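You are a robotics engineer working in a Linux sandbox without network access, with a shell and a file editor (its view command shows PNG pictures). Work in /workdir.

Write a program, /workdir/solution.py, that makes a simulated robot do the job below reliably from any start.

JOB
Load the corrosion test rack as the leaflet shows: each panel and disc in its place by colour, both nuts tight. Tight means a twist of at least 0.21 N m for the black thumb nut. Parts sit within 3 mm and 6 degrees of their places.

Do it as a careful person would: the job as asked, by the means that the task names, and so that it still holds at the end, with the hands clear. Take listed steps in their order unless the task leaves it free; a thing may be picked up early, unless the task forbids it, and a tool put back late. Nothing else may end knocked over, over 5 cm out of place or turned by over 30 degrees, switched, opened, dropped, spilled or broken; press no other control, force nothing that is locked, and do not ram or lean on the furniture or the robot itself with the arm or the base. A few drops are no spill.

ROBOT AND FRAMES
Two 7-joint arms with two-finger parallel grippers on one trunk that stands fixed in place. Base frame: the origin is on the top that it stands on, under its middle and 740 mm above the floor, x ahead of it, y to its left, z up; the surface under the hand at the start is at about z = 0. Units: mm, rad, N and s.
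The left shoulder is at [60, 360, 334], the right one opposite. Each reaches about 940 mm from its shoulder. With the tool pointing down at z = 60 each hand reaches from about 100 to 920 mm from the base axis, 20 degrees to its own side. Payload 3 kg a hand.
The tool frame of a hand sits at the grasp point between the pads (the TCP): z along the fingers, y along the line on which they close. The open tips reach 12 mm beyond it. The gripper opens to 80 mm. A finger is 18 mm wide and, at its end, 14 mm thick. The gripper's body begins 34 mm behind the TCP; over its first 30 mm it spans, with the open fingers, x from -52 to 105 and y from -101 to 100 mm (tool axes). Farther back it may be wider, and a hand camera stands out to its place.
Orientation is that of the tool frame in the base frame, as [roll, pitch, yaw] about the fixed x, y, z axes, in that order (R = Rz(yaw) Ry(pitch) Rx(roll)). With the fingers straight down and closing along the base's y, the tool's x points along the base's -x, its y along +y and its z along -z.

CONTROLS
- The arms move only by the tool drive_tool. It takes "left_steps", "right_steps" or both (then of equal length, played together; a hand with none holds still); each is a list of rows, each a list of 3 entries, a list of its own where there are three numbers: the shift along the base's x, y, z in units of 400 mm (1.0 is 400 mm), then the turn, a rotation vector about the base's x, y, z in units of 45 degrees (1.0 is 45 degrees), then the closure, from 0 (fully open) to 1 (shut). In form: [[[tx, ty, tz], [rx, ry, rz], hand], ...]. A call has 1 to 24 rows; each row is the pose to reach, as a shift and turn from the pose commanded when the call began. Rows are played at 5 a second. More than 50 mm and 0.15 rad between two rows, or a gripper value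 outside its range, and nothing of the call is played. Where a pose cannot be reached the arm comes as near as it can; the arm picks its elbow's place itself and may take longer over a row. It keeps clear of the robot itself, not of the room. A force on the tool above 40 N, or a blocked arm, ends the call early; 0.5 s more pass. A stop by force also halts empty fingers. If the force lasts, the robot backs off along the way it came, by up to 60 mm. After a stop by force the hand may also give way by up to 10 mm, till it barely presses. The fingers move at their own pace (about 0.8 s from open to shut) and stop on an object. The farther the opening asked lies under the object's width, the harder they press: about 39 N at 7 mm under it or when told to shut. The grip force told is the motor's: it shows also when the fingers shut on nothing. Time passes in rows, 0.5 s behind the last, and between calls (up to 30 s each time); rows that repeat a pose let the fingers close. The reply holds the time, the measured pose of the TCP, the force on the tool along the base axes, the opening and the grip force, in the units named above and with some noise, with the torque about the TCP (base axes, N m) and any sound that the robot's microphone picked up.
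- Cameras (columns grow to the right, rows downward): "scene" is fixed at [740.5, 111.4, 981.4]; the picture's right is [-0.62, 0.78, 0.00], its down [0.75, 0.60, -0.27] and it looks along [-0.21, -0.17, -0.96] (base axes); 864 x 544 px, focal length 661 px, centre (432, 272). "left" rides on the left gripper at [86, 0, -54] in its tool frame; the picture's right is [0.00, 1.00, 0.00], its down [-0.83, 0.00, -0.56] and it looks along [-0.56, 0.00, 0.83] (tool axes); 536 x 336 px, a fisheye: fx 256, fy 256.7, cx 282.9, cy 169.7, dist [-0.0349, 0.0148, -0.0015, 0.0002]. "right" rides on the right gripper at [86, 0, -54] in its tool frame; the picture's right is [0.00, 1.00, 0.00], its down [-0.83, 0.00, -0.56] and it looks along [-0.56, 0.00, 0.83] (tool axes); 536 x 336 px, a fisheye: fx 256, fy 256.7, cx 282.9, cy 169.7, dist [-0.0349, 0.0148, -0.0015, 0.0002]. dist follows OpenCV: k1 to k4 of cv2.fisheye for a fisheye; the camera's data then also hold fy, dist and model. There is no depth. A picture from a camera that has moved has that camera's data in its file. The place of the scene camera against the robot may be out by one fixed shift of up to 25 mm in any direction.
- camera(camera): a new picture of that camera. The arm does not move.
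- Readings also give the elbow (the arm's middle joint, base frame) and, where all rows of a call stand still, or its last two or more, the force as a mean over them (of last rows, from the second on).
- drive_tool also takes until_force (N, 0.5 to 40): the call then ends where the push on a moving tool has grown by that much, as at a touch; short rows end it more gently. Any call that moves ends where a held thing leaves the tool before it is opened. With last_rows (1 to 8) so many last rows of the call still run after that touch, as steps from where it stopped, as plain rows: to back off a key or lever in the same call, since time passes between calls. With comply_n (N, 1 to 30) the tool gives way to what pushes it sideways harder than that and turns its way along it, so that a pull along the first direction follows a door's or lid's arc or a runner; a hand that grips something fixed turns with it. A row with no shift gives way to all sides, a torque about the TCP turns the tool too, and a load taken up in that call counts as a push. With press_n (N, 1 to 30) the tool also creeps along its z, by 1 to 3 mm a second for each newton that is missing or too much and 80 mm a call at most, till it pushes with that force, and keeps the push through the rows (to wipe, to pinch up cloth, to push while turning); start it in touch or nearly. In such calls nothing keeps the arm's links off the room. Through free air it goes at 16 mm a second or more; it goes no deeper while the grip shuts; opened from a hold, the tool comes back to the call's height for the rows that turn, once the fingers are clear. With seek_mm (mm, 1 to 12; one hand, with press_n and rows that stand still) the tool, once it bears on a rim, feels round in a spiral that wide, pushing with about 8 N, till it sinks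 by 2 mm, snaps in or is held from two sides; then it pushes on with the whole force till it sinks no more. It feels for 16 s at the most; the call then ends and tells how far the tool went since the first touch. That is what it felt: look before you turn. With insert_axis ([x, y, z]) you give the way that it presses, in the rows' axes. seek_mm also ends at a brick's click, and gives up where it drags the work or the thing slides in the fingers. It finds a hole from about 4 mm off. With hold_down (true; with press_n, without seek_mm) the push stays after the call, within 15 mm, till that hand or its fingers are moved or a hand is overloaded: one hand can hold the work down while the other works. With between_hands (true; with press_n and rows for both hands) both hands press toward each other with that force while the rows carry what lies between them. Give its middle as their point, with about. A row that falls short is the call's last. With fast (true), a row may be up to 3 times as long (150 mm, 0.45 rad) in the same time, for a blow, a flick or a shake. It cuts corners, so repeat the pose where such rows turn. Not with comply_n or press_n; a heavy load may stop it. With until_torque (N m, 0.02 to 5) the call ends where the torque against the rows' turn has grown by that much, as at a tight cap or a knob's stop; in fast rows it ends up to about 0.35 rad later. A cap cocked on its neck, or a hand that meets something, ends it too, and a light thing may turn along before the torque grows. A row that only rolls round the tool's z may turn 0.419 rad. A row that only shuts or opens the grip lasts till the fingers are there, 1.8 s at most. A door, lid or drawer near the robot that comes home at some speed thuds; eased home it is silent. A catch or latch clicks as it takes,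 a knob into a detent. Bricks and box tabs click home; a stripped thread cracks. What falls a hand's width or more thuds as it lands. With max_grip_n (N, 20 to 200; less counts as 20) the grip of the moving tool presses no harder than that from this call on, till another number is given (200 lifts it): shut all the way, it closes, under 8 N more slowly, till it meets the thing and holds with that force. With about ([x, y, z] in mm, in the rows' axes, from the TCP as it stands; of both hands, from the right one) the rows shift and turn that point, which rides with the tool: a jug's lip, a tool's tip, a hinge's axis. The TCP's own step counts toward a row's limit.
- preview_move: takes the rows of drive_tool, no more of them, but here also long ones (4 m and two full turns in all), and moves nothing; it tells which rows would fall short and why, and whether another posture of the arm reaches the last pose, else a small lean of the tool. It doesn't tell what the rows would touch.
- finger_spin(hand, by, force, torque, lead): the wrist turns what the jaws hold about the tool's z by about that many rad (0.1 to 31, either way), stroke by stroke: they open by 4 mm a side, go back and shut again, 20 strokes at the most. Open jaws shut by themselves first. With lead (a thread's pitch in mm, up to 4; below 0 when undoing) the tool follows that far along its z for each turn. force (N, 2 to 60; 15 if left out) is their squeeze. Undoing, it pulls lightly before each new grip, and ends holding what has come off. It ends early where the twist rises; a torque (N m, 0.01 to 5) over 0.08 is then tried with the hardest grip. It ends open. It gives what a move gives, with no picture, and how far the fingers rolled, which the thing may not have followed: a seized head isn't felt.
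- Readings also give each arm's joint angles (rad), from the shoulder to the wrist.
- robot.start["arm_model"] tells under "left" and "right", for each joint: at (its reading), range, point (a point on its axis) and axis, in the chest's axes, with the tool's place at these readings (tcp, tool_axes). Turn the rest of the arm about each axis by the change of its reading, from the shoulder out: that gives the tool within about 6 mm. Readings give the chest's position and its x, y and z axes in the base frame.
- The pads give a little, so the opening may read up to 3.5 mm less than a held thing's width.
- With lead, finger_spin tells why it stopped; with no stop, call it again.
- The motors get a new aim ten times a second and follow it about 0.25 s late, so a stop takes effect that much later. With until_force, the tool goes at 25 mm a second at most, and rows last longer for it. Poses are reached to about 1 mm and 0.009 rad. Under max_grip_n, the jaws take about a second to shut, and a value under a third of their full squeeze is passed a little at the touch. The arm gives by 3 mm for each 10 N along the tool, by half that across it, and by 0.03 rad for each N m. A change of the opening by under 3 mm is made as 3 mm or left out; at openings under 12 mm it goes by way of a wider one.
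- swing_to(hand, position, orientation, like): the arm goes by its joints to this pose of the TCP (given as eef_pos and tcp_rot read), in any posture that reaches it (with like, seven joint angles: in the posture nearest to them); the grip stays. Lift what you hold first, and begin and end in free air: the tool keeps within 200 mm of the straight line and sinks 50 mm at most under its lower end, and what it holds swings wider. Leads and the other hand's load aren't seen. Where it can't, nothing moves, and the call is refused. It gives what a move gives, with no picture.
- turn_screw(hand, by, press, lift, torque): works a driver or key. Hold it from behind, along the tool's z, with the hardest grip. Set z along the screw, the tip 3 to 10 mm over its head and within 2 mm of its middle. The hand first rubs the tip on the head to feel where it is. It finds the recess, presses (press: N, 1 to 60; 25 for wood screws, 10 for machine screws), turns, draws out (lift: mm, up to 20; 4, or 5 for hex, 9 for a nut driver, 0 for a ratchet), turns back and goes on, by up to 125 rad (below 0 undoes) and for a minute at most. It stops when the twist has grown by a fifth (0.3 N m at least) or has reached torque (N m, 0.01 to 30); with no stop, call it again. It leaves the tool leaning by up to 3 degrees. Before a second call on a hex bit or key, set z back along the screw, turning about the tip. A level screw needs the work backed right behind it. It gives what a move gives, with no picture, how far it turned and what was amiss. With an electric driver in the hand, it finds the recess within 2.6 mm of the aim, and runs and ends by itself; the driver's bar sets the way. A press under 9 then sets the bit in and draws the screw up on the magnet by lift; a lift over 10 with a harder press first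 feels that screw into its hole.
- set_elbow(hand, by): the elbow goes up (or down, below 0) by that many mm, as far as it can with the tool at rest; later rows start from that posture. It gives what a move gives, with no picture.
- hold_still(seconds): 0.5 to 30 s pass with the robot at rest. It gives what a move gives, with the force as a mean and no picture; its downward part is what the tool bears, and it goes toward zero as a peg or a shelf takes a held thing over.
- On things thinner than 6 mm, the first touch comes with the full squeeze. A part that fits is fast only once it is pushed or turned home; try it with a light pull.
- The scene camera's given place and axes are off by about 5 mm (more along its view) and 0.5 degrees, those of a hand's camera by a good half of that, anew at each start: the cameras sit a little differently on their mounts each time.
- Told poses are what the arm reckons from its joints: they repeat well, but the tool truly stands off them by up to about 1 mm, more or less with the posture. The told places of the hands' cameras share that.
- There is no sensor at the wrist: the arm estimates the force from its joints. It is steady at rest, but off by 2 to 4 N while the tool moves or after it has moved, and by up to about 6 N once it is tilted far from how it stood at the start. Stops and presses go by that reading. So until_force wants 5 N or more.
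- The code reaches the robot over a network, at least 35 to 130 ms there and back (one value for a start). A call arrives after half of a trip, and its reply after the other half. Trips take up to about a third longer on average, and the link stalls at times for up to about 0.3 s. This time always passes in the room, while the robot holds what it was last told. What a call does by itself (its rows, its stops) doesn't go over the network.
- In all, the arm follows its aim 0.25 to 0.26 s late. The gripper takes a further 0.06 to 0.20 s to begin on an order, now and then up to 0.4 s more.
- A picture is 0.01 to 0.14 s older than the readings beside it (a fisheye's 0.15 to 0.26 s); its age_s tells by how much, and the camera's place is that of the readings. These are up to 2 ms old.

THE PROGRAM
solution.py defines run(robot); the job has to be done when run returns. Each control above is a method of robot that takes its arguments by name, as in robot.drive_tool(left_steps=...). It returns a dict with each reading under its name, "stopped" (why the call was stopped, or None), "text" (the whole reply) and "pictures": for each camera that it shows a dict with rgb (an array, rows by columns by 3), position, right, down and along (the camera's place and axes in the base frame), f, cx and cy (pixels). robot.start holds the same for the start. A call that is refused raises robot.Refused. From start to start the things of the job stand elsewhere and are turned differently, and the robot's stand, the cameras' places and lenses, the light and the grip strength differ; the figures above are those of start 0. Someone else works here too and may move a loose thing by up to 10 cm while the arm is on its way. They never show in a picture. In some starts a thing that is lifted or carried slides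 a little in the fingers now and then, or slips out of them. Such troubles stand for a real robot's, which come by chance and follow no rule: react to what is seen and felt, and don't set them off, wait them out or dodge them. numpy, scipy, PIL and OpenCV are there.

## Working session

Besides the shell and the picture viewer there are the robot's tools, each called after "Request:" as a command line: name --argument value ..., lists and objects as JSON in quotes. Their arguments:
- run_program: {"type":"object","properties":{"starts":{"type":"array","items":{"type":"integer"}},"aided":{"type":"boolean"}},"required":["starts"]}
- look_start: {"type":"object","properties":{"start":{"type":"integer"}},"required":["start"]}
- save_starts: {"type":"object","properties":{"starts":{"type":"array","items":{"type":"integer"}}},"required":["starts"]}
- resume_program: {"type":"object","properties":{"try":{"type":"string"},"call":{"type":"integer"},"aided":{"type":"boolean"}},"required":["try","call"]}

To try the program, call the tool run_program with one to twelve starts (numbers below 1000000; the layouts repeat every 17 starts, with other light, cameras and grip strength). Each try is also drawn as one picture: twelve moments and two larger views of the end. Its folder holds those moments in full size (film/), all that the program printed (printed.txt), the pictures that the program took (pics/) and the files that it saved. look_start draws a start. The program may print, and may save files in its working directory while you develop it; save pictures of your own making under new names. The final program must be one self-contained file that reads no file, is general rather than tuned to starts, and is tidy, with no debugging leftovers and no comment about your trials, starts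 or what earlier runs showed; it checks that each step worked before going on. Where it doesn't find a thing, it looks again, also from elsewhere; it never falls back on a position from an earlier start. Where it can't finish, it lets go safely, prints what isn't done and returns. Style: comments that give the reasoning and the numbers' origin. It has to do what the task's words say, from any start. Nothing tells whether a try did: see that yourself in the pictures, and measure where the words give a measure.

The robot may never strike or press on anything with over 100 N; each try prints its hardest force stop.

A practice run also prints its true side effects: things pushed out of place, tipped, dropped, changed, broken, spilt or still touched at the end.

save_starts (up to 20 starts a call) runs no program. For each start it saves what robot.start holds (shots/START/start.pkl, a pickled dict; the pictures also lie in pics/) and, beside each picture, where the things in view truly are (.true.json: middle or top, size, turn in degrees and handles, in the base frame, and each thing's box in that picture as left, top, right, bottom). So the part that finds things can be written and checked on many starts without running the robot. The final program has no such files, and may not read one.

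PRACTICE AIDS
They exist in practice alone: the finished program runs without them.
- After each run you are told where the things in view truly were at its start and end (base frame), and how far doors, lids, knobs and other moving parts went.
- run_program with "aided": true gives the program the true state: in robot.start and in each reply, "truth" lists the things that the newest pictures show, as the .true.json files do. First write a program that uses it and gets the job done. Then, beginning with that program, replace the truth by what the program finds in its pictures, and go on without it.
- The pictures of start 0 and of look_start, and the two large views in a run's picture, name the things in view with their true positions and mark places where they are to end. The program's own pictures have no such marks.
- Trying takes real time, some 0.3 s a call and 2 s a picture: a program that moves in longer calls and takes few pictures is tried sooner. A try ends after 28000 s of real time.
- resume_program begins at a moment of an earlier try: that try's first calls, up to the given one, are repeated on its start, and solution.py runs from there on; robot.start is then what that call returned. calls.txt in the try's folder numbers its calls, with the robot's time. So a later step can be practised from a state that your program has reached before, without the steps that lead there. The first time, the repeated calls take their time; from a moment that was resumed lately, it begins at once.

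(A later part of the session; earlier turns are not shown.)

```bash
cd /workdir; cat src/d_fit.py src/e_find.py
```

```text
# ---------------------------------------------------------------- fitting shapes to pictures

def prior(frame, shifts, degrees):
    """The information matrix of a pose known to these tolerances along and about frame's axes."""
    R = np.kron(np.eye(2), frame[:3, :3])
    return R @ np.diag(1 / np.r_[shifts, np.radians(degrees)] ** 2) @ R.T


def fit(thing, views, known, others=(), reaches=(3, 3, 2, 2, 1.5, 1.5), around=None):
    """The thing moved onto its edges in the views, held to the pose around by known."""
    around = thing.pose if around is None else around
    for n, reach in enumerate(reaches):
        if n % 3 == 0:
            outlines = [view.outline(thing, others) for view in views]
            outlines = [(apply(inv(thing.pose), P), normals) for P, normals in outlines]
        H, g = known.copy(), known @ twist_to(thing.pose, around)
        for view, (P, normals) in zip(views, outlines):
            dH, dg = view.evidence(apply(thing.pose, P), normals, thing.place, reach)
            H, g = H + dH, g + dg
        thing = thing.at(nudge(thing.pose, np.linalg.solve(H, g)))
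    return thing


def slide(thing, views, shifts, others=(), slack=0.0):
    """The thing at that of the shifts where the views support its edges best, and that support.

    Edges count that lie about slack (mm) off.
    """
    total, count = np.zeros(len(shifts)), 0
    for view in views:
        blur = min((1.0, 1.6, 2.5, 4.0), key=lambda b: abs(b - slack / view.pixel_size(thing.place)))
        P, normals = view.outline(thing, others, spacing=3.0 * blur)
        keep = slice(None, None, 1 + len(P) // 250)
        P, normals = P[keep], normals[keep]
        if len(P):
            total += view.support(P + shifts[:, None], normals, blur).sum(1)
            count += len(P)
    best = total.argmax()
    return thing.at(shift(*shifts[best]) @ thing.pose), total[best] / (count + 8)


def cover(part, views, shifts, others=()):
    """The part at that of the shifts where it covers its colour best, and how well.

    That is the share of its silhouette that has the colour, less the share of what lies just round it.
    """
    sums = np.zeros((2, len(shifts), 2))
    for view in views:
        *zones, size = view.silhouette(part, others)
        for total, P in zip(sums, zones):
            total += size * sample(view.tint(part.colour), view.project(P + shifts[:, None])).sum(1)
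    # The constants stand for a third of a small silhouette, so that a mere glimpse proves nothing.
    within, beyond = sums[..., 0] / (sums[..., 1] + [[300], [150]])
    best = (within - beyond).argmax()
    return part.at(shift(*shifts[best]) @ part.pose), within[best] - beyond[best]


def grid(reach, step, heights=(0,)):
    side = np.arange(-np.floor(reach / step), np.floor(reach / step) + 1) * step
    return np.array(list(itertools.product(side, side, heights)), float)


def agreement(thing, views, others=()):
    return slide(thing, views, np.zeros((1, 3)), others)[1]


def calibrate(rack, views, others=()):
    """The camera's true seat on the hand (as a correction to the told one), and the rack.

    The views show the rack from different sides, so an error of the seat moves it differently
    in each. The task gives that error as about 3 mm and 0.3 degrees; twice that is allowed.
    """
    mount = np.eye(4)
    level = prior(np.eye(4), (50, 50, 1.0), (0.1, 0.1, 20))
    seat = prior(np.eye(4), (6, 6, 6), (0.6, 0.6, 0.6))
    # Each told pose is off by some tenths of a millimetre of its own, which caps a view's weight.
    wobble = inv(prior(np.eye(4), (0.3, 0.3, 0.3), (0.06, 0.06, 0.06)))
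    flat = levelled(rack.pose)
    for n in range(2):
        seen = []
        for view in views:
            view.pose = view.told @ mount
            near = slide(rack, [view], grid(9, 1.5, (-4, 0, 4)), others)[0] if n == 0 else rack
            near = fit(near, [view], prior(np.eye(4), (5, 5, 5), (1, 1, 2)), others)
            P, normals = view.outline(near, others)
            seen.append((near.pose, view.evidence(P, normals, near.place, 1.5)[0]))
        H, g = np.zeros((12, 12)), np.zeros(12)
        H[:6, :6], g[:6] = level, level @ twist_to(rack.pose, flat)
        H[6:, 6:], g[6:] = seat, seat @ twist_to(mount, np.eye(4))
        for view, (pose, weight) in zip(views, seen):
            weight = inv(inv(weight + 1e-6 * np.eye(6)) + wobble)
            # A camera truly moved by a twist shows the rack moved by the opposite one.
            effect = [twist_to(rack.pose, view.pose @ nudge(np.eye(4), -1e-4 * e) @ inv(view.pose) @ rack.pose) / 1e-4
                      for e in np.eye(6)]
            J = np.hstack([np.eye(6), np.array(effect).T])
            H, g = H + J.T @ weight @ J, g + J.T @ weight @ twist_to(rack.pose, pose)
        step = np.linalg.solve(H, g)
        rack, mount = rack.at(nudge(rack.pose, step[:6])), mount @ nudge(np.eye(4), step[6:])
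    for view in views:
        view.pose = view.told @ mount
    return mount, rack


# ---------------------------------------------------------------- finding things

CELL = 4.0
# A part that is there has a likeness of about 0.5 to 0.8, an empty place one below 0.25.
SURE, SEEN, LIKELY = 0.55, 0.35, 0.2
# The rack's edges have a support of 0.45 to 0.7, less once it is loaded; a rack that has moved one of 0.2.
RACK_SURE, RACK_SEEN = 0.38, 0.3
score = itemgetter(1)


class Bench:
    """What is known to stand on the table."""

    def __init__(self, mat, shoulders):
        self.mat, self.table, self.fences = mat, make_table(), make_fences()
        self.walls = [make_leaflet(), make_robot(shoulders)]
        self.lay_out(mat.pose)
        self.rack = make_rack().at(mat.pose)
        self.holders = []
        self.loose = []     # parts still to be fitted
        self.fitted = []    # parts on the rack, in its frame

    def lay_out(self, pose):
        """Put the mat at this pose, and with it all that is reckoned from the mat."""
        self.mat.pose = self.table.pose = self.fences.pose = self.walls[0].pose = pose

    def add(self, part):
        """List a loose part, and what it stands in; that may have been listed before."""
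        self.loose.insert(0, part)
        for holder in part.holders():
            self.holders = [old for old in self.holders if np.linalg.norm(old.place - holder.place) > 15] + [holder]

    def parts(self):
        return self.loose + [part.at(self.rack.pose @ part.pose) for part in self.fitted]

    def things(self, but=None):
        fixed = [self.table, self.mat, self.rack, *self.walls]
        return fixed + self.holders + [part for part in self.parts() if part is not but]

    def top(self):
        """The height of the tallest thing that the hands pass over."""
        return max([STUD_TOP] + [part.rim()[:, 2].max() for part in self.parts()])

    def floor(self, P):
        """The height of the top under each point: the table, the mat or the rack's plate."""
        def over(thing, size):
            return (np.abs(apply(inv(thing.pose), P)[..., :2]) < size / 2).all(-1)

        return np.where(over(self.rack, PLATE_SIZE), PLATE_TOP, np.where(over(self.mat, MAT_SIZE), MAT_TOP, 0.0))

    def table_top(self, cell, low=TABLE_LOW, high=TABLE_HIGH):
        """A grid of points on the table between two corners, which are given in the mat's frame."""
        u, v = np.meshgrid(*(np.arange(a, b + 1, cell) for a, b in zip(low, high)))
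        return apply(self.mat.pose, np.dstack([u, v, 0 * u]))

    def ground(self, middle=None, radius=2000.0):
        """A grid of points on the tops, and which of them lie in the open within radius of middle."""
        middle = self.over_table(self.mat.place if middle is None else middle, 0)
        local = apply(inv(self.mat.pose), middle)[:2]
        P = self.table_top(CELL, *np.clip([local - radius - 60, local + radius + 60], TABLE_LOW, TABLE_HIGH))
        P[..., 2] = self.floor(P)
        return P, (np.linalg.norm((P - middle)[..., :2], axis=-1) < radius) & (distance(self.walls, P + 8 * Z) > 4)

    def over_table(self, place, margin):
        """The nearest place of that height which lies margin inside the table's edges."""
        local = apply(inv(self.mat.pose), place)
        local[:2] = np.clip(local[:2], TABLE_LOW + margin, TABLE_HIGH - margin)
        return apply(self.mat.pose, local)

    def cast(self, views):
        """The chroma of the mat, most of which lies bare, in these views of one camera."""
        P = apply(self.mat.pose, list(itertools.product(range(-130, 131, 12), range(-325, 326, 12), [MAT_TOP + 1])))
        return np.median(np.vstack([sample(view.chroma(), view.project(P[view.sees(P, others=[self.rack])]))
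                                    for view in views]), axis=0)


def find_mat(views):
    """The mat, to about 20 mm: the rectangle round which the pictures turn from its blue to the wood's brown."""
    cell = 5.0
    xs, ys = np.arange(-200, 1200, cell), np.arange(-900, 900, cell)
    ground = np.stack([*np.meshgrid(xs, ys), np.full((len(ys), len(xs)), MAT_TOP)], -1)
    warming = np.zeros((2, len(ys), len(xs)), np.float32)
    for view in views:
        uv = view.project(ground)
        red, _, blue = np.moveaxis(np.log(sample(view.smooth, uv) + 8), -1, 0)
        warmth = cv2.GaussianBlur(red - blue, (0, 0), 1.5)
        slope = np.array([cv2.Sobel(warmth, -1, *d, scale=1 / 8) for d in ((1, 0), (0, 1))])
        slope *= cv2.erode(view.inside(uv).astype(np.uint8), np.ones((7, 7)))
        warming += slope / (np.hypot(*slope) + 0.05)
    rim, _ = make_mat().edges(Z, cell)
    outward = np.sign(rim) * (np.abs(rim) > np.r_[MAT_SIZE / 2 - 0.01, np.inf])
    found = []
    for yaw in range(-90, 90, 2):
        cells = np.round(apply(turn(Z, yaw), rim)[:, 1::-1] / cell).astype(int) + 80
        kernels = np.zeros((2, 161, 161), np.float32)
        kernels[:, cells[:, 0], cells[:, 1]] = apply(turn(Z, yaw), outward)[:, :2].T
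        score = sum(cv2.filter2D(w, -1, k, borderType=cv2.BORDER_CONSTANT) for w, k in zip(warming, kernels))
        row, column = np.unravel_index(score.argmax(), score.shape)
        found.append((score.max(), xs[column], ys[row], yaw))
    _, x, y, yaw = max(found)
    return make_mat().at(shift(x, y) @ turn(Z, yaw))


def find_flat(thing, views, reach, degrees, others=()):
    """The mat or the rack within reach (mm) and degrees of where it was thought, and how well the views bear it out."""
    tries = [slide(thing.at(thing.pose @ turn(Z, yaw)), views, grid(reach, 3), others, slack=2.5)
             for yaw in np.arange(-degrees, degrees + 1, 1.5)]
    thing = fit(max(tries, key=score)[0], views, prior(np.eye(4), (5, 5, 0.7), (0.15, 0.15, 2)), others)
    return thing.at(levelled(thing.pose)), agreement(thing, views, others)


def best_views(views, place, count=5):
    """The views that show a place most closely."""
    showing = [view for view in views if view.sees(place[None])[0]]
    return sorted(showing, key=lambda view: view.pixel_size(place))[:count]


def likeness(part, views, others):
    """0 to 1: how well the views bear out the part's edges and its colour, whose cover is 0.5 to 0.95 if it is there."""
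    return agreement(part, views, others) * np.clip(cover(part, views, np.zeros((1, 3)), others)[1] / 0.4 - 0.25, 0, 1)


def rests(kind, colour):
    """The part in each way that it may stand or lie, over the origin of a top at height 0."""
    if kind.holder:
        yield Part(kind, colour, shift(z=-apply(kind.holder.at, kind.holder.low)[2]), held_up=True)
    for tilt in kind.tilts:
        part = Part(kind, colour, turn(Y, tilt))
        yield part.at(raised(part.pose, -part.rim()[:, 2].min()))


def patches(part, views, ground, searched, limit):
    """The places in ground (a grid of points) over which the views show most of the part's colour."""
    rim = part.rim()
    tops = ground + np.percentile(rim[:, 2], 65) * Z
    side = 2 * int(np.linalg.norm(rim[:, :2], axis=1).max() / CELL) + 1
    shows, total = np.zeros((2, *searched.shape), np.float32)
    for view in views:
        tint, clear = np.moveaxis(sample(view.tint(part.colour), view.project(tops)), -1, 0)
        area = cv2.boxFilter(tint, -1, (side, side), normalize=False)
        weight = cv2.blur(clear, (side, side)) * (400 / np.linalg.norm(tops - view.eye, axis=-1)) ** 3
        # By their roots, so that what all views show counts for more than what only one does.
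        shows += weight * np.sqrt(np.maximum(area, 0))
        total += weight
    # Smoothed, so that of the places which take in a whole patch its middle comes first.
    area = cv2.GaussianBlur((CELL * shows / (total + 0.1)) ** 2, (0, 0), max(1, side / 6)) * searched
    least = 0.1 * cv2.contourArea(cv2.convexHull(rim[:, :2].astype(np.float32)))
    for _ in range(limit):
        if area.max() < least:
            break
        place = ground[np.unravel_index(area.argmax(), area.shape)]
        area[np.linalg.norm((ground - place)[..., :2], axis=-1) < 1.3 * part.kind.reach] = 0
        yield place


def settle(part, views, others, loose=False):
    """The part fitted to its edges, and its likeness. Unless loose it keeps to its rest's height and tilt."""
    known = prior(np.eye(4), (6, 6, 6), (12, 12, 12)) if loose else prior(np.eye(4), (6, 6, 0.5), (0.7, 0.7, 12))
    others = others + part.holders()
    part = fit(part, views, known, others, reaches=(5, 4, 3, 3, 2, 2, 2, 1.5, 1.5))
    return part, likeness(part, views, others)


def lean(part, views, others):
    """The part as it may lean on something: turned and shifted in ever finer steps till it covers its colour best."""
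    part = Part(part.kind, part.colour, part.pose)
    for degrees in (24, 24, 24, 16, 16, 8, 8, 8, 4, 4):
        shifts = grid(degrees / 2, degrees / 4, np.arange(-2, 3) * degrees / 4)
        part = max((cover(part.at(nudge(part.pose, np.r_[0, 0, 0, np.radians(degrees) * axis])), views, shifts, others)
                    for axis in (0 * Z, X, -X, Y, -Y, Z, -Z)), key=score)[0]
    return settle(part, views, others, loose=True)


def gaping(tube, views):
    """Above 0 if the views bear out that the tube's top is its open end, below 0 if they show the opposite.

    The bore's edge has a support of about 0.6 on an open end, and next to none on a closed one.
    """
    total = 0.0
    for view, side in itertools.product(views, (1, -1)):
        end = tube.pose @ shift(z=side * TUBE.half)
        if angle(view.eye - end[:3, 3], side * tube.axis) < 70:
            bore = Thing("bore", [Turned([(0, 0), (12, 0), (0, 0.1)])], end)
            total += side * (agreement(bore, [view]) - 0.3)
    return total


def roughly(rest, place, views):
    """The part in this rest near a place, to about a millimetre, and how well it covers its colour there.

    Silhouettes lead to it from afar; among those that do nearly as well as the best, edges decide.
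    """
    reach = rest.kind.reach
    tries = [cover(rest.at(shift(*place) @ turn(Z, yaw) @ rest.pose), views, grid(reach, reach / 6)) for yaw in rest.headings()]
    best = max(map(score, tries))
    if best < 0.15:
        return None, best
    return max((slide(part, views, grid(5, 1.25), slack=1.3) for part, share in tries if share > best - 0.15), key=score)[0], best


def find_parts(kind, colour, count, views, bench, *area):
    """The parts in an area (see Bench.ground) that aren't listed yet, each with its likeness, the best first.

    It is count of them that are expected. Only if fewer are sure, it tries such that lean on something.
    """
    ground, searched = bench.ground(*area)
    searched &= distance(bench.parts(), ground + 8 * Z) > 4
    things, likes, covers = bench.things(), {}, {}

    def consider(part, like):
        # It can't lie inside another thing. Lifted off what it rests on, it is at most off by a millimetre.
        gaps = distance([thing for thing in things if thing.name != "holder" or not part.held_up], part.skin(3) + 1.5 * Z)
        if gaps.min() > -4 and (gaps < -0.8).mean() < 0.1 and apart([*bench.parts(), part])[-1] is part:
            likes[part] = like

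    for rest in rests(kind, colour):
        if kind.reversible and rest.tilt > 1 and not area and len(ranked(likes, SURE)) >= count:
            break
        rough = {}
        for place in patches(rest, views, ground, searched & ((ground[..., 2] == MAT_TOP) | (not rest.held_up)), 4 * count + 16):
            near = best_views(views, place + rest.place)
            part, share = roughly(rest, place, near) if len(near) > 1 else (None, 0)
            if part:
                covers[part] = share
                rough[part] = likeness(part, near, things)
        for part in ranked(rough, 0.05)[:count + 4]:
            # Beside the edge of the mat or the plate it may stand on either top.
            for floor in [MAT_TOP] if rest.held_up else np.unique(bench.floor(part.place + grid(6, 6))):
                start = part.at(raised(part.pose, floor + rest.place[2] - part.place[2]))
                consider(*settle(start, best_views(views, part.place), things))
    sure = ranked(likes, SURE)
    if len(sure) < count:
        for part in apart(sure + ranked(covers, 0.25))[len(sure):count + 1]:
            part, like = lean(part, best_views(views, part.place), things)
            # A free pose fits any picture a little better than one at rest.
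            consider(part, like - 0.08)
    return [(part, likes[part]) for part in ranked(likes, LIKELY)]


def ranked(scores, least):
    """The parts that score above least, the best first, one for each place."""
    return apart(sorted((part for part in scores if scores[part] > least), key=scores.get, reverse=True))


def apart(parts):
    """The parts without those that lie at the place of an earlier one."""
    kept = []
    for part in parts:
        if all(np.linalg.norm(part.place - other.place) > 1.8 * min(part.kind.solid.high[1], other.kind.solid.high[1])
               for other in kept if other.colour == part.colour):
            kept.append(part)
    return kept
```

```bash
cd /workdir; cat src/f_arm.py src/g_plan.py
```

```text
# ---------------------------------------------------------------- the arms

DOWN = np.diag([-1.0, 1, -1, 1])
FULL_GAP = 80.0
WRIST = (0, 0, -210)


def tool(place, yaw=0.0, lean=0.0):
    """A tool pose with the fingers down; a lean above 0 lifts the hand's camera."""
    return shift(*place) @ turn(Z, yaw) @ turn(Y, lean) @ DOWN


def steps_between(A, B, mm, rad):
    twist = twist_to(A, B)
    n = int(np.ceil(max(np.linalg.norm(twist[:3]) / mm, np.linalg.norm(twist[3:]) / rad, 1e-6)))
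    return [nudge(A, twist * k / n) for k in range(1, n + 1)]


class Arm:
    def __init__(self, robot, side):
        self.robot, self.side = robot, side
        self.note(robot.start)
        self.aim = self.pose
        self.opening = min(self.gap, FULL_GAP)
        self.mount, self.cast = np.eye(4), 0.0      # what the survey finds out about the hand's camera
        self.held = None    # the part between the fingers, in the tool's frame
        self.width = 0.0    # and the jaws' opening on it
        model = robot.start["arm_model"][side]
        chest = shift(*robot.start["chest position"])
        chest[:3, :3] = np.array(robot.start["chest axes"]).T
        self.zero, self.limits = np.array(model["at"]), np.array(model["range"])
        self.pivots, self.axes = apply(chest, model["point"]), unit(model["axis"]) @ chest[:3, :3].T
        self.tool_at_zero = self.pose
        self.shoulder = self.pivots[1]
        self.camera = inv(self.pose) @ View(robot.start["pictures"][side]).told
        # With the tool down, this yaw against the arm's own heading is the middle of the last joint's range.
        self.mid_roll = 0.0
        self.mid_roll = self.posture(self.pose)[6] + np.degrees(self.limits[6].mean() - self.zero[6]) * self.axes[6, 2]

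    def note(self, reply):
        self.reply = reply
        self.pose = shift(*reply[self.side + "_eef_pos"])
        self.pose[:3, :3] = Rotation.from_euler("xyz", reply[self.side + "_tcp_rot"]).as_matrix()
        self.gap = reply[self.side + "_finger_gap"]
        self.elbow = np.array(reply[self.side + "_elbow"])
        self.torque = reply[self.side + "_torque"][2]

    # ---- reach

    def forward(self, joints):
        """The tool's pose and the Jacobian at these joint angles."""
        T, pivots, axes = np.eye(4), [], []
        turns = Rotation.from_rotvec(self.axes * (joints - self.zero)[:, None]).as_matrix()
        for pivot, axis, R in zip(self.pivots, self.axes, turns):
            pivots.append(apply(T, pivot))
            axes.append(T[:3, :3] @ axis)
            link = shift(*(pivot - R @ pivot))
            link[:3, :3] = R
            T = T @ link
        T = T @ self.tool_at_zero
        return T, np.vstack([np.cross(axes, T[:3, 3] - np.array(pivots)).T, np.array(axes).T])

    def solve(self, pose, joints):
        """Joint angles for a pose, from these on and with the elbow kept up; None out of reach."""
        scale = np.array([1, 1, 1, 300, 300, 300.0])
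        for _ in range(25):
            T, J = self.forward(joints)
            miss, J = twist_to(T, pose) * scale, J * scale[:, None]
            if np.linalg.norm(miss) < 1.0:
                return joints
            back = J.T @ inv(J @ J.T + 100 * np.eye(6))
            elbow_up = -0.3 * joints * np.eye(7)[2]
            step = back @ (miss - J @ elbow_up) + elbow_up
            joints = joints + step * min(1, 0.5 / np.abs(step).max())
        return None

    def room(self, pose):
        """How far (rad) the nearest joint is from its limit at a pose; the elbow also from being stretched."""
        # With the wrist nearer to the shoulder than this, the folded arm meets itself.
        if np.linalg.norm(apply(pose, WRIST) - self.shoulder) < 250:
            return -1.0
        joints = self.zero.copy()
        here, there = self.posture(self.tool_at_zero), self.posture(pose)
        joints[6] += np.radians(there[6] - here[6]) * self.axes[6, 2]
        joints[0] += np.radians(self.bearing(there[:3]) - self.bearing(here[:3])) * self.axes[0, 2]
        joints = self.solve(pose, joints)
        if joints is None:
            return -1.0
        return min((joints - self.limits[:, 0]).min(), (self.limits[:, 1] - joints).min(), joints[3] - 0.6)

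    def bearing(self, place):
        return heading(place - self.shoulder)

    def posture(self, pose):
        """A pose as its place, its lean (a rotation vector) and its roll from the middle of the wrist's range."""
        lean = unit(np.cross(-Z, pose[:3, 2])) * np.radians(angle(-Z, pose[:3, 2]))
        yaw = heading(-Rotation.from_rotvec(-lean).apply(pose[:3, 0]))
        return np.r_[pose[:3, 3], lean, (yaw - self.bearing(pose[:3, 3]) - self.mid_roll + 180) % 360 - 180]

    def course(self, start, goal, height, bulk):
        """Poses from start to goal that keep the points bulk (tool frame) above height on the way.

        The roll goes the way that the wrist can, and the hand keeps 280 mm from the shoulder,
        about where the folded elbow meets its limit.
        """
        a, b = self.posture(start), self.posture(goal)
        nearest = min(280, *(np.linalg.norm((p[:3] - self.shoulder)[:2]) for p in (a, b)))
        legs = int(np.ceil(np.abs((b - a) / [110, 110, 110, 0.35, 0.35, 0.35, 20]).max() + 1e-6))
        poses = []
        for p in np.linspace(a, b, legs + 1):
            out = p[:2] - self.shoulder[:2]
            p[:2] = self.shoulder[:2] + unit(out) * max(np.linalg.norm(out), nearest)
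            pose = nudge(tool(p[:3], p[6] + self.mid_roll + self.bearing(p[:3])), np.r_[0, 0, 0, p[3:6]])
            poses.append(raised(pose, max(0, height - apply(pose, bulk)[:, 2].min())))
        return poses + [goal]

    def reaches(self, poses):
        """Whether the robot itself finds that the hand can go through these poses."""
        reply = self.robot.preview_move(**{self.side + "_steps": self.rows(poses[-24:])})
        return "fall short" not in reply["text"]

    # ---- motion

    def rows(self, poses):
        rows, last = [], np.zeros(3)
        for pose in poses:
            step, rotation = np.split(twist_to(self.aim, pose), 2)
            # Beyond half a turn the rotation vector has to go on growing instead of jumping round.
            last = min(rotation, rotation - 2 * np.pi * unit(rotation), key=lambda r: np.linalg.norm(r - last))
            rows.append([(step / 400).tolist(), (last / (np.pi / 4)).tolist(), float(1 - self.opening / FULL_GAP)])
        return rows

    def drive(self, poses, **options):
        """Play poses as rows; returns why that was stopped, or None."""
        for first in range(0, len(poses), 24):
            now = poses[first:first + 24]
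            self.note(self.robot.drive_tool(**{self.side + "_steps": self.rows(now)}, **options))
            # Rows count from the commanded pose, which isn't told. The measured one scatters
            # by 1 mm round it, so it corrects the reckoning only a little, unless that is lost.
            off = twist_to(now[-1], self.pose)
            lost = self.reply["stopped"] or np.linalg.norm(off[:3]) > 3 or np.linalg.norm(off[3:]) > 0.03
            self.aim = self.pose if lost else nudge(now[-1], 0.3 * off)
            if self.reply["stopped"]:
                return self.reply["stopped"]
        return None

    def move(self, *poses, pace=40.0, **options):
        """Go straight through the poses, pace mm a row, and rest for a row."""
        rows = [self.aim]
        for pose in poses:
            rows += steps_between(rows[-1], pose, pace, 0.13)
        return self.drive(rows[1:] + rows[-1:], **options)

    def jaws(self, opening, **options):
        self.opening = float(np.clip(opening, 0, FULL_GAP))
        return self.drive([self.aim], **options)

    def tuck(self):
        """Raise the elbow if it has swung out sideways, where it could meet the furniture."""
        sideways = unit(np.cross(Z, apply(self.pose, WRIST) - self.shoulder))
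        if abs((self.elbow - self.shoulder) @ sideways) > 80:
            self.note(self.robot.set_elbow(hand=self.side, by=300))

    def look(self):
        """A picture of the hand's camera; the arm has by then crept on, as the camera's place tells."""
        view = View(self.robot.camera(camera=self.side)["pictures"][self.side], self.mount, self.cast)
        self.pose = view.told @ inv(self.camera)
        view.hand = [PALM.at(self.pose), make_fingers(self.gap).at(self.pose)]
        return view


# ---------------------------------------------------------------- choosing grasps
# The functions here list tool poses, the best first. What costs time to check is left to Space.

@dataclass(eq=False)
class Grasp:
    part: Part              # turned so that its frame's top is the end that is gripped
    pose: np.ndarray        # the tool's
    grip: Grip
    opening: float = 0.0    # of the jaws on the way in

    @property
    def held(self):
        return self.part.at(inv(self.pose) @ self.part.pose)


def lean_of(pose):
    return angle(pose[:3, 2], -Z)


def strain(arm, pose):
    """How awkward a pose is for an arm: a lean of 20 degrees counts like a roll of 90 from the middle."""
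    return lean_of(pose) / 20 + (arm.posture(pose)[6] / 90) ** 2


def by_cost(options):
    return [option for option, _ in sorted(options, key=score)]


def grasps(arm, part):
    """The ways to pinch a part from above; the hand meets the table beyond a lean of about 50 degrees."""
    options = []
    askews = np.arange(-90, 91, 7.5) if part.kind.reversible else np.arange(-180, 180, 7.5)
    # The line on which the jaws close may slope as much as the part leans out of its rest.
    steepest = 0.2 + np.sin(np.radians(min(abs(part.tilt - tilt) for tilt in (0, *part.kind.tilts))))
    for n, grip in enumerate(part.kind.grips):
        hands = [grip.frame @ turn(Y, askew) @ DOWN @ shift(z=-grip.deepest) for askew in askews]
        for turned, (askew, hand) in itertools.product(part.turns(), zip(askews, hands)):
            pose = turned.pose @ hand
            slope = abs(pose[2, 1])
            if pose[2, 2] < -np.cos(np.radians(53)) and (slope < steepest or part.kind is PANEL):
                options.append((Grasp(turned, pose, grip), strain(arm, pose) + abs(askew) / 12 + 15 * slope + 4 * n))
    return by_cost(options)


def placings(arm, held, pose, towards):
    """The tool poses that bring a held part to pose, best those in which the camera looks towards a point."""
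    options = []
    for spin in held.spins():
        at = pose @ spin @ inv(held.pose)
        if lean_of(at) < 66:
            away = angle(-at[:3, 0] * [1, 1, 0], (towards - at[:3, 3]) * [1, 1, 0])
            options.append((at, strain(arm, at) + away / 90))
    return by_cost(options)


def settings(arm, held, spot, steepest):
    """The tool poses that set a held part down over spot, each with the part as it then comes to rest.

    Only rests count that are tilted by less than steepest, the more upright the better.
    """
    kind, options = held.kind, []
    leans = [turn(Y, degrees) for degrees in range(-60, 61, 5)] + [turn(X, degrees) for degrees in (-42, 42)]
    for leaning, rest in itertools.product(leans, rests(kind, held.colour)):
        part = held.at(leaning @ DOWN @ held.pose)
        off = abs(part.tilt - rest.tilt)
        if kind is PANEL:
            off = min(angle(part.pose[:3, 0], Z), angle(part.pose[:3, 0], -Z))
        if not rest.held_up and rest.tilt < steepest and off <= max(4, kind.righting):
            for yaw in range(0, 360, 15):
                over = shift(*spot) @ turn(Z, yaw)
                pose = over @ shift(*-part.place[:2], -part.rim()[:, 2].min()) @ leaning @ DOWN
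                lying = rest.at(over @ turn(Z, heading(part.axis)) @ rest.pose)
                options.append(((pose, lying), strain(arm, pose) + off / 8 + rest.tilt / 10))
    return by_cost(options)


def meetings(giver, taker, held):
    """The ways to pass a held part on: the giver's pose, and the taker's grasp of it there.

    The hands point at each other and slope down alike, in front of the trunk and above the leaflet's top.
    """
    grip, options = held.kind.grips[0], []
    for turned in held.turns():
        take = turned.pose @ grip.frame @ DOWN @ shift(z=-grip.deepest)
        hands = [HAND.at(take), make_fingers(grip.width + 20).at(take)]
        own = np.vstack([HAND.skin(10), make_fingers(held.kind.grips[-1].width).skin(5)])
        if angle(Z, take[:3, 2]) > 125 or distance(hands, own).min() < 4:
            continue
        ahead, up = unit(Z - take[:3, 2]), -unit(Z + take[:3, 2])
        between = shift(*held.place)
        between[:3, :3] = np.c_[ahead, np.cross(up, ahead), up]
        for x, y, yaw in itertools.product((480, 400, 560), (0, -100, 100), (0, -25, 25)):
            give = shift(x, y, 280) @ turn(Z, heading(taker.shoulder - giver.shoulder) + yaw) @ inv(between)
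            grasp = Grasp(turned.at(give @ turned.pose), give @ take, grip, grip.width + 20)
            options.append(((give, grasp), strain(giver, give) + strain(taker, grasp.pose) + np.hypot(x - 480, y) / 200))
    return by_cost(options)


class Space:
    """What a hand has to keep clear of: the large things as they are, the small ones as points on their skins."""

    def __init__(self, bench, but=None):
        plate, *fittings = bench.rack.solids
        self.large = [bench.table, bench.mat, bench.fences, *bench.walls, Thing("plate", [plate], bench.rack.pose)]
        small = [Thing("fittings", fittings, bench.rack.pose), *bench.holders, *bench.parts()]
        self.points = np.vstack([thing.skin(4) for thing in small if thing is not but])
        self.body = HAND.skin(40)

    def fingers_clear(self, pose, opening, margin):
        """The fingers may come as near as 0.7 mm to a top, since that is felt and does no harm."""
        fingers = make_fingers(opening).at(pose)
        return distance(self.large, fingers.skin(10)).min() > 0.7 and fingers.distance(self.points, 8).min() > margin

    def body_clear(self, pose, margin):
        return (distance(self.large, apply(pose, self.body)).min() > margin
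                and HAND.at(pose).distance(self.points, margin + 1).min() > margin)

    def admit(self, grasp, margin):
        """The grasp as deep and with as wide an opening as there is room for; or None."""
        grip = grasp.grip
        if self.body_clear(grasp.pose, 3 + 2 * margin) and HAND.distance(grasp.held.rim()).min() > 3:
            for back, play in itertools.product(np.arange(0, grip.shallowest - grip.deepest + 0.1, 0.75), (14, 8)):
                pose = grasp.pose @ shift(z=-back)
                if self.fingers_clear(pose, grip.width + play, margin):
                    return Grasp(grasp.part, pose, grip, grip.width + play)
        return None

    def lowest(self, pose, axis, seat, opening):
        """How far up the axis from pose the hand has to stop on its way to a seat; None if that is too early."""
        for height in np.arange(0, seat.way - seat.least + 0.1, 2.0):
            at = shift(*(height * axis)) @ pose
            if self.body_clear(at, 4) and self.fingers_clear(at, opening, 0.5):
                return height
        return None


def free_spots(bench, near, but=None):
    """Places on the mat with the most room round them, the nearer the better."""
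    P = bench.table_top(20, (-100, -320), (120, 320)).reshape(-1, 3) + MAT_TOP * Z
    things = [thing for thing in [bench.rack, *bench.holders, *bench.parts(), *bench.walls] if thing is not but]
    room = distance(things, P + 12 * Z, within=90)
    spots = []
    for spot in P[np.argsort(np.linalg.norm(P - near, axis=1) / 10 - room + 1e3 * (room < 35))]:
        if all(np.linalg.norm(spot - other) > 60 for other in spots):
            spots.append(spot)
    return spots[:4]
```

```bash
cd /workdir; sed -n 1,330p src/h_job.py
```

```text
# ---------------------------------------------------------------- the job

# Out to the side and above the leaflet, where a hand is in the way of neither the other one nor its view.
PARKS = {"right": (380, -520, 330), "left": (400, 480, 330)}
# The force reading is off by up to 4 N in motion, and the loose rack slides from about 30 N on.
TOUCH, PUSH = 9, 8
# The jaws read about this much under a held part's width, and open this much beyond it to let go.
PAD_GIVE, RELEASE = 0.7, 8
# The task asks for 0.21 N m. A measurement is good to 0.1 N m, so this much has to show, twice.
NUT_TWIST = 0.33


class Mishap(Exception):
    """A step went wrong in a way that a new attempt may mend. A part that went astray is near place."""

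    def __init__(self, text, place=None):
        super().__init__(text)
        self.place = place


class Hopeless(Exception):
    """The job can't be finished."""


class Job:
    def __init__(self, robot):
        self.robot = robot
        self.arms = [Arm(robot, side) for side in PARKS]
        mat = find_mat([View(picture) for picture in robot.start["pictures"].values()])
        self.bench = Bench(mat, [arm.shoulder for arm in self.arms])
        self.todo, self.done = list(leaflet_steps()), []
        self.parked = set()
        self.shunned = []   # tool poses at which a hand met something unseen

    # ---- getting about

    def other(self, arm):
        return self.arms[arm is self.arms[0]]

    def arms_for(self, place):
        """The arm that holds something; else both, first the one that has the place nearer to mid reach."""
        return ([arm for arm in self.arms if arm.held is not None]
                or sorted(self.arms, key=lambda arm: abs(np.linalg.norm((place - arm.shoulder)[:2]) - 420)))

    def route(self, arm, goal, *then):
        """Poses that take a hand to goal over all that stands on the table, if it can go on through then; or None."""
        if any(np.linalg.norm(twist_to(goal, bad) * [1, 1, 1, 40, 40, 40]) < 20 for bad in self.shunned):
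            return None
        if self.other(arm).held is None:
            self.park(self.other(arm))
        bulk = BULK if arm.held is None else np.vstack([BULK, arm.held.rim()])
        for height in (self.bench.top() + 15, 290):
            path = arm.course(arm.aim, goal, height, bulk)
            if all(distance(self.bench.walls, apply(pose, bulk)).min() > 8 for pose in path[1:-1]):
                return path if arm.reaches([*path, *then]) else None
        return None

    def follow(self, arm, *poses, **options):
        self.parked.discard(arm)
        stopped = arm.move(*poses, **options)
        self.check_grip(arm)
        if stopped:
            self.shunned.append(poses[-1])
            raise Mishap(f"the {arm.side} hand was stopped on its way")

    def travel(self, arm, path):
        self.follow(arm, *path)
        arm.tuck()

    def park(self, arm):
        if arm not in self.parked:
            arm.move(*arm.course(arm.aim, tool(self.bench.over_table(PARKS[arm.side], 150)), 290, BULK))
            arm.tuck()
            self.parked.add(arm)

    # ---- looking

    def look(self, arm):
        view = arm.look()
        view.bench = self.bench
        return view

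    def view_of(self, arm, target, span, yaw, lean):
        """A picture of target from span mm away, with the tool about at that yaw and lean; None out of reach."""
        space = Space(self.bench)
        changes = sorted(itertools.product(range(-180, 180, 15), (0, -10, -20, 12, 24)),
                         key=lambda change: abs(change[0]) / 30 + abs(change[1]) / 10)
        for more_yaw, more_lean in changes:
            pose = tool((0, 0, 0), yaw + more_yaw, lean + more_lean)
            camera = pose @ arm.camera
            pose = shift(*(target - camera[:3, 3] - span * camera[:3, 2])) @ pose
            bulk = BULK if arm.held is None else np.vstack([BULK, arm.held.rim()])
            too_low = max(0, self.bench.top() + 15 - apply(pose, bulk)[:, 2].min())
            pose = shift(*(camera[:3, 2] * too_low / camera[2, 2])) @ pose
            path = arm.room(pose) > 0.15 and space.body_clear(pose, 25) and self.route(arm, pose)
            if path:
                self.travel(arm, path)
                return self.look(arm)
        return None

    def views_round(self, target, span, yaws=None, lean=5):
        """Pictures of target from two sides, by the better arm that can take them."""
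        views = []
        for arm in self.arms_for(target):
            for yaw in yaws or [arm.bearing(target) + arm.mid_roll + roll for roll in (-55, 55)]:
                view = self.view_of(arm, target, span, yaw, lean)
                # Where the arm can't turn as asked, two pictures may come out much alike.
                if view and all(angle(view.eye - target, old.eye - target) > 20 for old in views):
                    views.append(view)
                if len(views) > 1:
                    return views
        return views

    def sweep(self, arm, yaw, lean):
        """Pictures of the arm's half of the table, from its end to the middle."""
        side, mat = np.sign(arm.shoulder[1]), self.bench.mat.pose
        views = [self.view_of(arm, apply(mat, (20, side * v, 0)), 380, heading(mat[:3, 0]) + yaw, lean)
                 for v in (430, 250, 70)]
        return [view for view in views if view]

    def survey(self):
        """Look over the table, calibrate both hand cameras on the rack, and list the parts."""
        bench, views = self.bench, []
        for arm in self.arms:
            # The panels on the left would be edge-on from straight above, so that half is seen aslant.
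            seen = self.sweep(arm, *((0, 24) if arm.side == "right" else (180, 12)))
            if not views:
                self.locate_rack(seen[-1:])
            side = np.sign(arm.shoulder[1])
            middle = arm.bearing(bench.rack.place) + arm.mid_roll
            close = [self.view_of(arm, bench.rack.place + 40 * Z, 200, middle + side * roll, lean)
                     for roll, lean in ((70, 20), (-20, -10), (-110, 10))]
            close = [view for view in close if view]
            arm.mount, rack = calibrate(bench.rack, close)
            if agreement(rack, close) < RACK_SURE:
                self.locate_rack(close)
                arm.mount, rack = calibrate(bench.rack, close)
            bench.rack = rack.at(levelled(rack.pose))
            arm.cast = bench.cast(seen + close)
            for view in seen + close:
                view.pose, view.cast = view.told @ arm.mount, arm.cast
            views += seen + close
        bench.lay_out(find_flat(bench.mat, views, 36, 3)[0].pose)
        self.take_stock(views)
        for yaw in (90, -90):
            if self.missing():
                views += [view for arm in self.arms for view in self.sweep(arm, yaw, 10)]
                self.take_stock(views)

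    def locate_rack(self, views=()):
        """Find the rack, which may have been moved by 100 mm; in more pictures if these don't show it."""
        bench = self.bench
        rack, seen = find_flat(bench.rack, views, 130, 9, bench.loose)
        if seen < RACK_SURE:
            rack, seen = find_flat(bench.rack, self.views_round(bench.rack.place, 330), 150, 45, bench.loose)
        if seen < RACK_SEEN:
            raise Hopeless("the rack isn't found")
        bench.rack = rack

    def missing(self):
        """How many parts of each kind and colour are still needed, but neither listed nor held."""
        needed = Counter((seat.part.kind, seat.part.colour) for seat in self.todo)
        held = [arm.held for arm in self.arms if arm.held is not None]
        return needed - Counter((part.kind, part.colour) for part in self.bench.loose + held)

    def take_stock(self, views, *area):
        """List the missing parts that the views show: coloured and large ones first, which no other resembles."""
        bench, missing = self.bench, self.missing()
        for kind, colour in sorted(missing, key=lambda key: (key[1] not in HUES, -key[0].half)):
            if kind is SPACER and not any(holder.name == "white cup" for holder in bench.holders):
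                bench.holders += [cup for cup, like in find_parts(CUP, "white", 1, views, bench)[:1] if like > SURE]
            count = missing[kind, colour]
            for part, like in find_parts(kind, colour, count, views, bench, *area)[:count + 2]:
                if self.missing()[kind, colour]:
                    # Only close pictures tell which way up a part is, and how it lies after a fall.
                    plain = kind.reversible and part.tilt < 5 and like > SURE and not area
                    part = part if plain else self.inspect(part)
                    if part:
                        bench.add(part)

    def inspect(self, part):
        """The part as close pictures from two sides show it; None if they don't."""
        if part.kind is TUBE and 45 < part.tilt < 135:
            # A low look at each end tells which of them is open.
            views = self.views_round(part.place, 170, [heading(part.axis) + yaw for yaw in (15, 165)], lean=-18)
        else:
            views = self.views_round(part.place, 170)
        found = find_parts(part.kind, part.colour, 1, views, self.bench, part.place, 1.5 * part.kind.reach)
        if not found or found[0][1] < SEEN:
            return None
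        part = found[0][0]
        return part.at(part.pose @ turn(Y, 180)) if part.kind is TUBE and gaping(part, views) < 0 else part

    def search(self, place):
        """Look for the missing parts as far round a place as they are moved, or mostly roll."""
        place = self.bench.over_table(np.r_[place[:2], MAT_TOP], 60)
        self.take_stock(self.views_round(place, 340), place, 230)

    # ---- picking up

    def choose(self, seat):
        """A loose part for the seat: one that stands upright if there is any."""
        wanted = seat.part.kind, seat.part.colour
        for yaw in (None, 0, 120, -120):
            if yaw is not None:
                self.take_stock([view for arm in self.arms for view in self.sweep(arm, yaw, 15)])
            parts = [part for part in self.bench.loose if (part.kind, part.colour) == wanted]
            if parts:
                return min(parts, key=lambda part: part.tilt > 20)
        raise Hopeless(f"no {seat.part.name} is to be found")

    def plans(self, part, seat):
        """(arm, grasp, steepest): first the grasps in which the part can go straight to its seat.

        Then those from which it can be set down more upright, and at last those that just get it
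        out of a tight place; steepest is the tilt which it is then to stay under. A panel can't be
        stood up on the mat, so it is passed to the other hand instead.
        """
        space, spots = Space(self.bench, part), free_spots(self.bench, part.place, part)
        options = {arm: grasps(arm, part) for arm in self.arms_for(part.place)}

        def onward(arm, grasp, steepest):
            held, grip = grasp.held, grasp.grip
            if steepest is None:
                return self.seatings(arm, held, grip.width, seat, space)
            if part.kind is PANEL:
                return self.passings(arm, held, space)
            return self.set_downs(arm, held, grip.width, spots, steepest, space)

        for steepest, margin, arm in itertools.product((None, part.tilt - 10, part.tilt + 25), (4, 1.5), options):
            dead_ends = set()
            for grasp in options[arm]:
                way_on = tuple(np.round(grasp.held.axis, 1)), grasp.grip
                fitting = grasp.grip is part.kind.grips[0] and angle(grasp.held.axis, -Z) < part.kind.askew
                if way_on in dead_ends or steepest is None and not fitting:
                    continue
                grasp = space.admit(grasp, margin)
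                if grasp and min(arm.room(grasp.pose), arm.room(raised(grasp.pose, 130))) > 0.1:
                    if next(onward(arm, grasp, steepest), None):
                        yield arm, grasp, steepest
                    else:
                        dead_ends.add(way_on)

    def seatings(self, arm, held, width, seat, space):
        """The tool poses with the held part in its seat, each with that in which it is about to enter."""
        goal = self.bench.rack.pose @ seat.part.pose
        for pose in placings(arm, held, goal, self.bench.rack.place):
            entering, over = (goal @ seat.entry(depth) @ inv(goal) @ pose for depth in (7, -10))
            if (space.lowest(pose, goal[:3, 2], seat, width + RELEASE) is not None and space.body_clear(entering, 4)
                    and min(arm.room(pose), arm.room(raised(over, 20))) > 0.1):
                yield pose, over

    def set_downs(self, arm, held, width, spots, steepest, space):
        for spot in spots:
            for pose, rest in settings(arm, held, spot, steepest):
                if (space.body_clear(pose, 4) and space.fingers_clear(raised(pose, 0.5), width + RELEASE, 3)
                        and rest.distance(space.points).min() > 8
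                        and min(arm.room(pose), arm.room(raised(pose, 130))) > 0.1):
                    yield pose, rest

    def passings(self, arm, held, space):
        taker = self.other(arm)
        for pose, grasp in meetings(arm, taker, held):
            if all(hand.room(at @ shift(z=-back)) > 0.15 and space.body_clear(at @ shift(z=-back), 15)
                   for hand, at in ((arm, pose), (taker, grasp.pose)) for back in (0, 70)):
                yield pose, grasp

    def recognise(self, part, views, listed):
        """The part as these last pictures show it, to about half a millimetre; it replaces the one listed."""
        self.bench.loose.remove(listed)
        others = self.bench.things()
        seen, like = settle(slide(part, views, grid(7, 1), others)[0], views, others)
        if like < SEEN:
            raise Mishap(f"the {part.name} was no longer where it had been", part.place)
        self.bench.add(seen)
        return seen

    def pick(self, part, seat):
        """Take a part; returns the arm, and the tilt under which the part has to be set down first, if at all."""
        # The hand that is about to take a panel sees it edge-on, so that is looked at beforehand.
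        if part.kind is PANEL:
            part = self.recognise(part, self.views_round(part.place, 170), part)
        for arm, grasp, steepest in itertools.islice(self.plans(part, seat), 60):
            path = self.route(arm, raised(grasp.pose, 45), grasp.pose)
            if path:
                break
        else:
            raise Hopeless(f"the {part.name} lies where no hand can take it")
        arm.opening = grasp.opening
        self.travel(arm, path)
        if part.kind is not PANEL:
            part = self.recognise(grasp.part, [self.look(arm)], part)
            grasp = Grasp(part, part.pose @ inv(grasp.held.pose), grasp.grip, grasp.opening)
        self.bench.loose.remove(part)

        # On a thin part that lies flat every tenth counts, so there the fingertips feel for the top.
        tips = make_fingers(grasp.opening).at(grasp.pose).skin(10)
        feel = 3 * ((tips[:, 2] - self.bench.floor(tips)).min() < 2 and np.ptp(part.rim()[:, 2]) < 8)
        stopped = (arm.move(raised(grasp.pose, 22), pace=25)
                   or arm.move(raised(grasp.pose, -feel), pace=3 if feel else 6, until_force=TOUCH))
        if stopped and arm.pose[2, 3] > grasp.pose[2, 3] + 2.5:
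            self.shunned.append(path[-1])
            arm.move(raised(arm.aim, 45))
            raise Mishap(f"the fingers met something above the {part.name}", part.place)
        if not self.pinch(arm, grasp):
            arm.move(raised(arm.aim, 45))
            raise Mishap(f"the jaws didn't shut on the {part.name}", part.place)
        self.follow(arm, raised(arm.aim, 30), pace=12)
        return arm, steepest

    def pinch(self, arm, grasp):
        """Shut the jaws, and tell whether they have the part; if not, they open again."""
        arm.jaws(0, max_grip_n=grasp.part.kind.squeeze)
        if abs(arm.gap + PAD_GIVE - grasp.grip.width) > 2:
            arm.jaws(grasp.opening)
            return False
        # The jaws draw the part to their middle; along the pads it stays as it was met.
        missed = inv(arm.pose) @ grasp.pose
        missed[1, 3] = 0
        arm.held, arm.width = Part(grasp.part.kind, grasp.part.colour, missed @ grasp.held.pose), arm.gap
        return True

    def check_grip(self, arm):
        if arm.held is not None and arm.gap < arm.width - 1.8:
            name, arm.held = arm.held.name, None
            arm.jaws(30)
            raise Mishap(f"the {name} slipped out of the fingers", arm.pose[:3, 3])
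```

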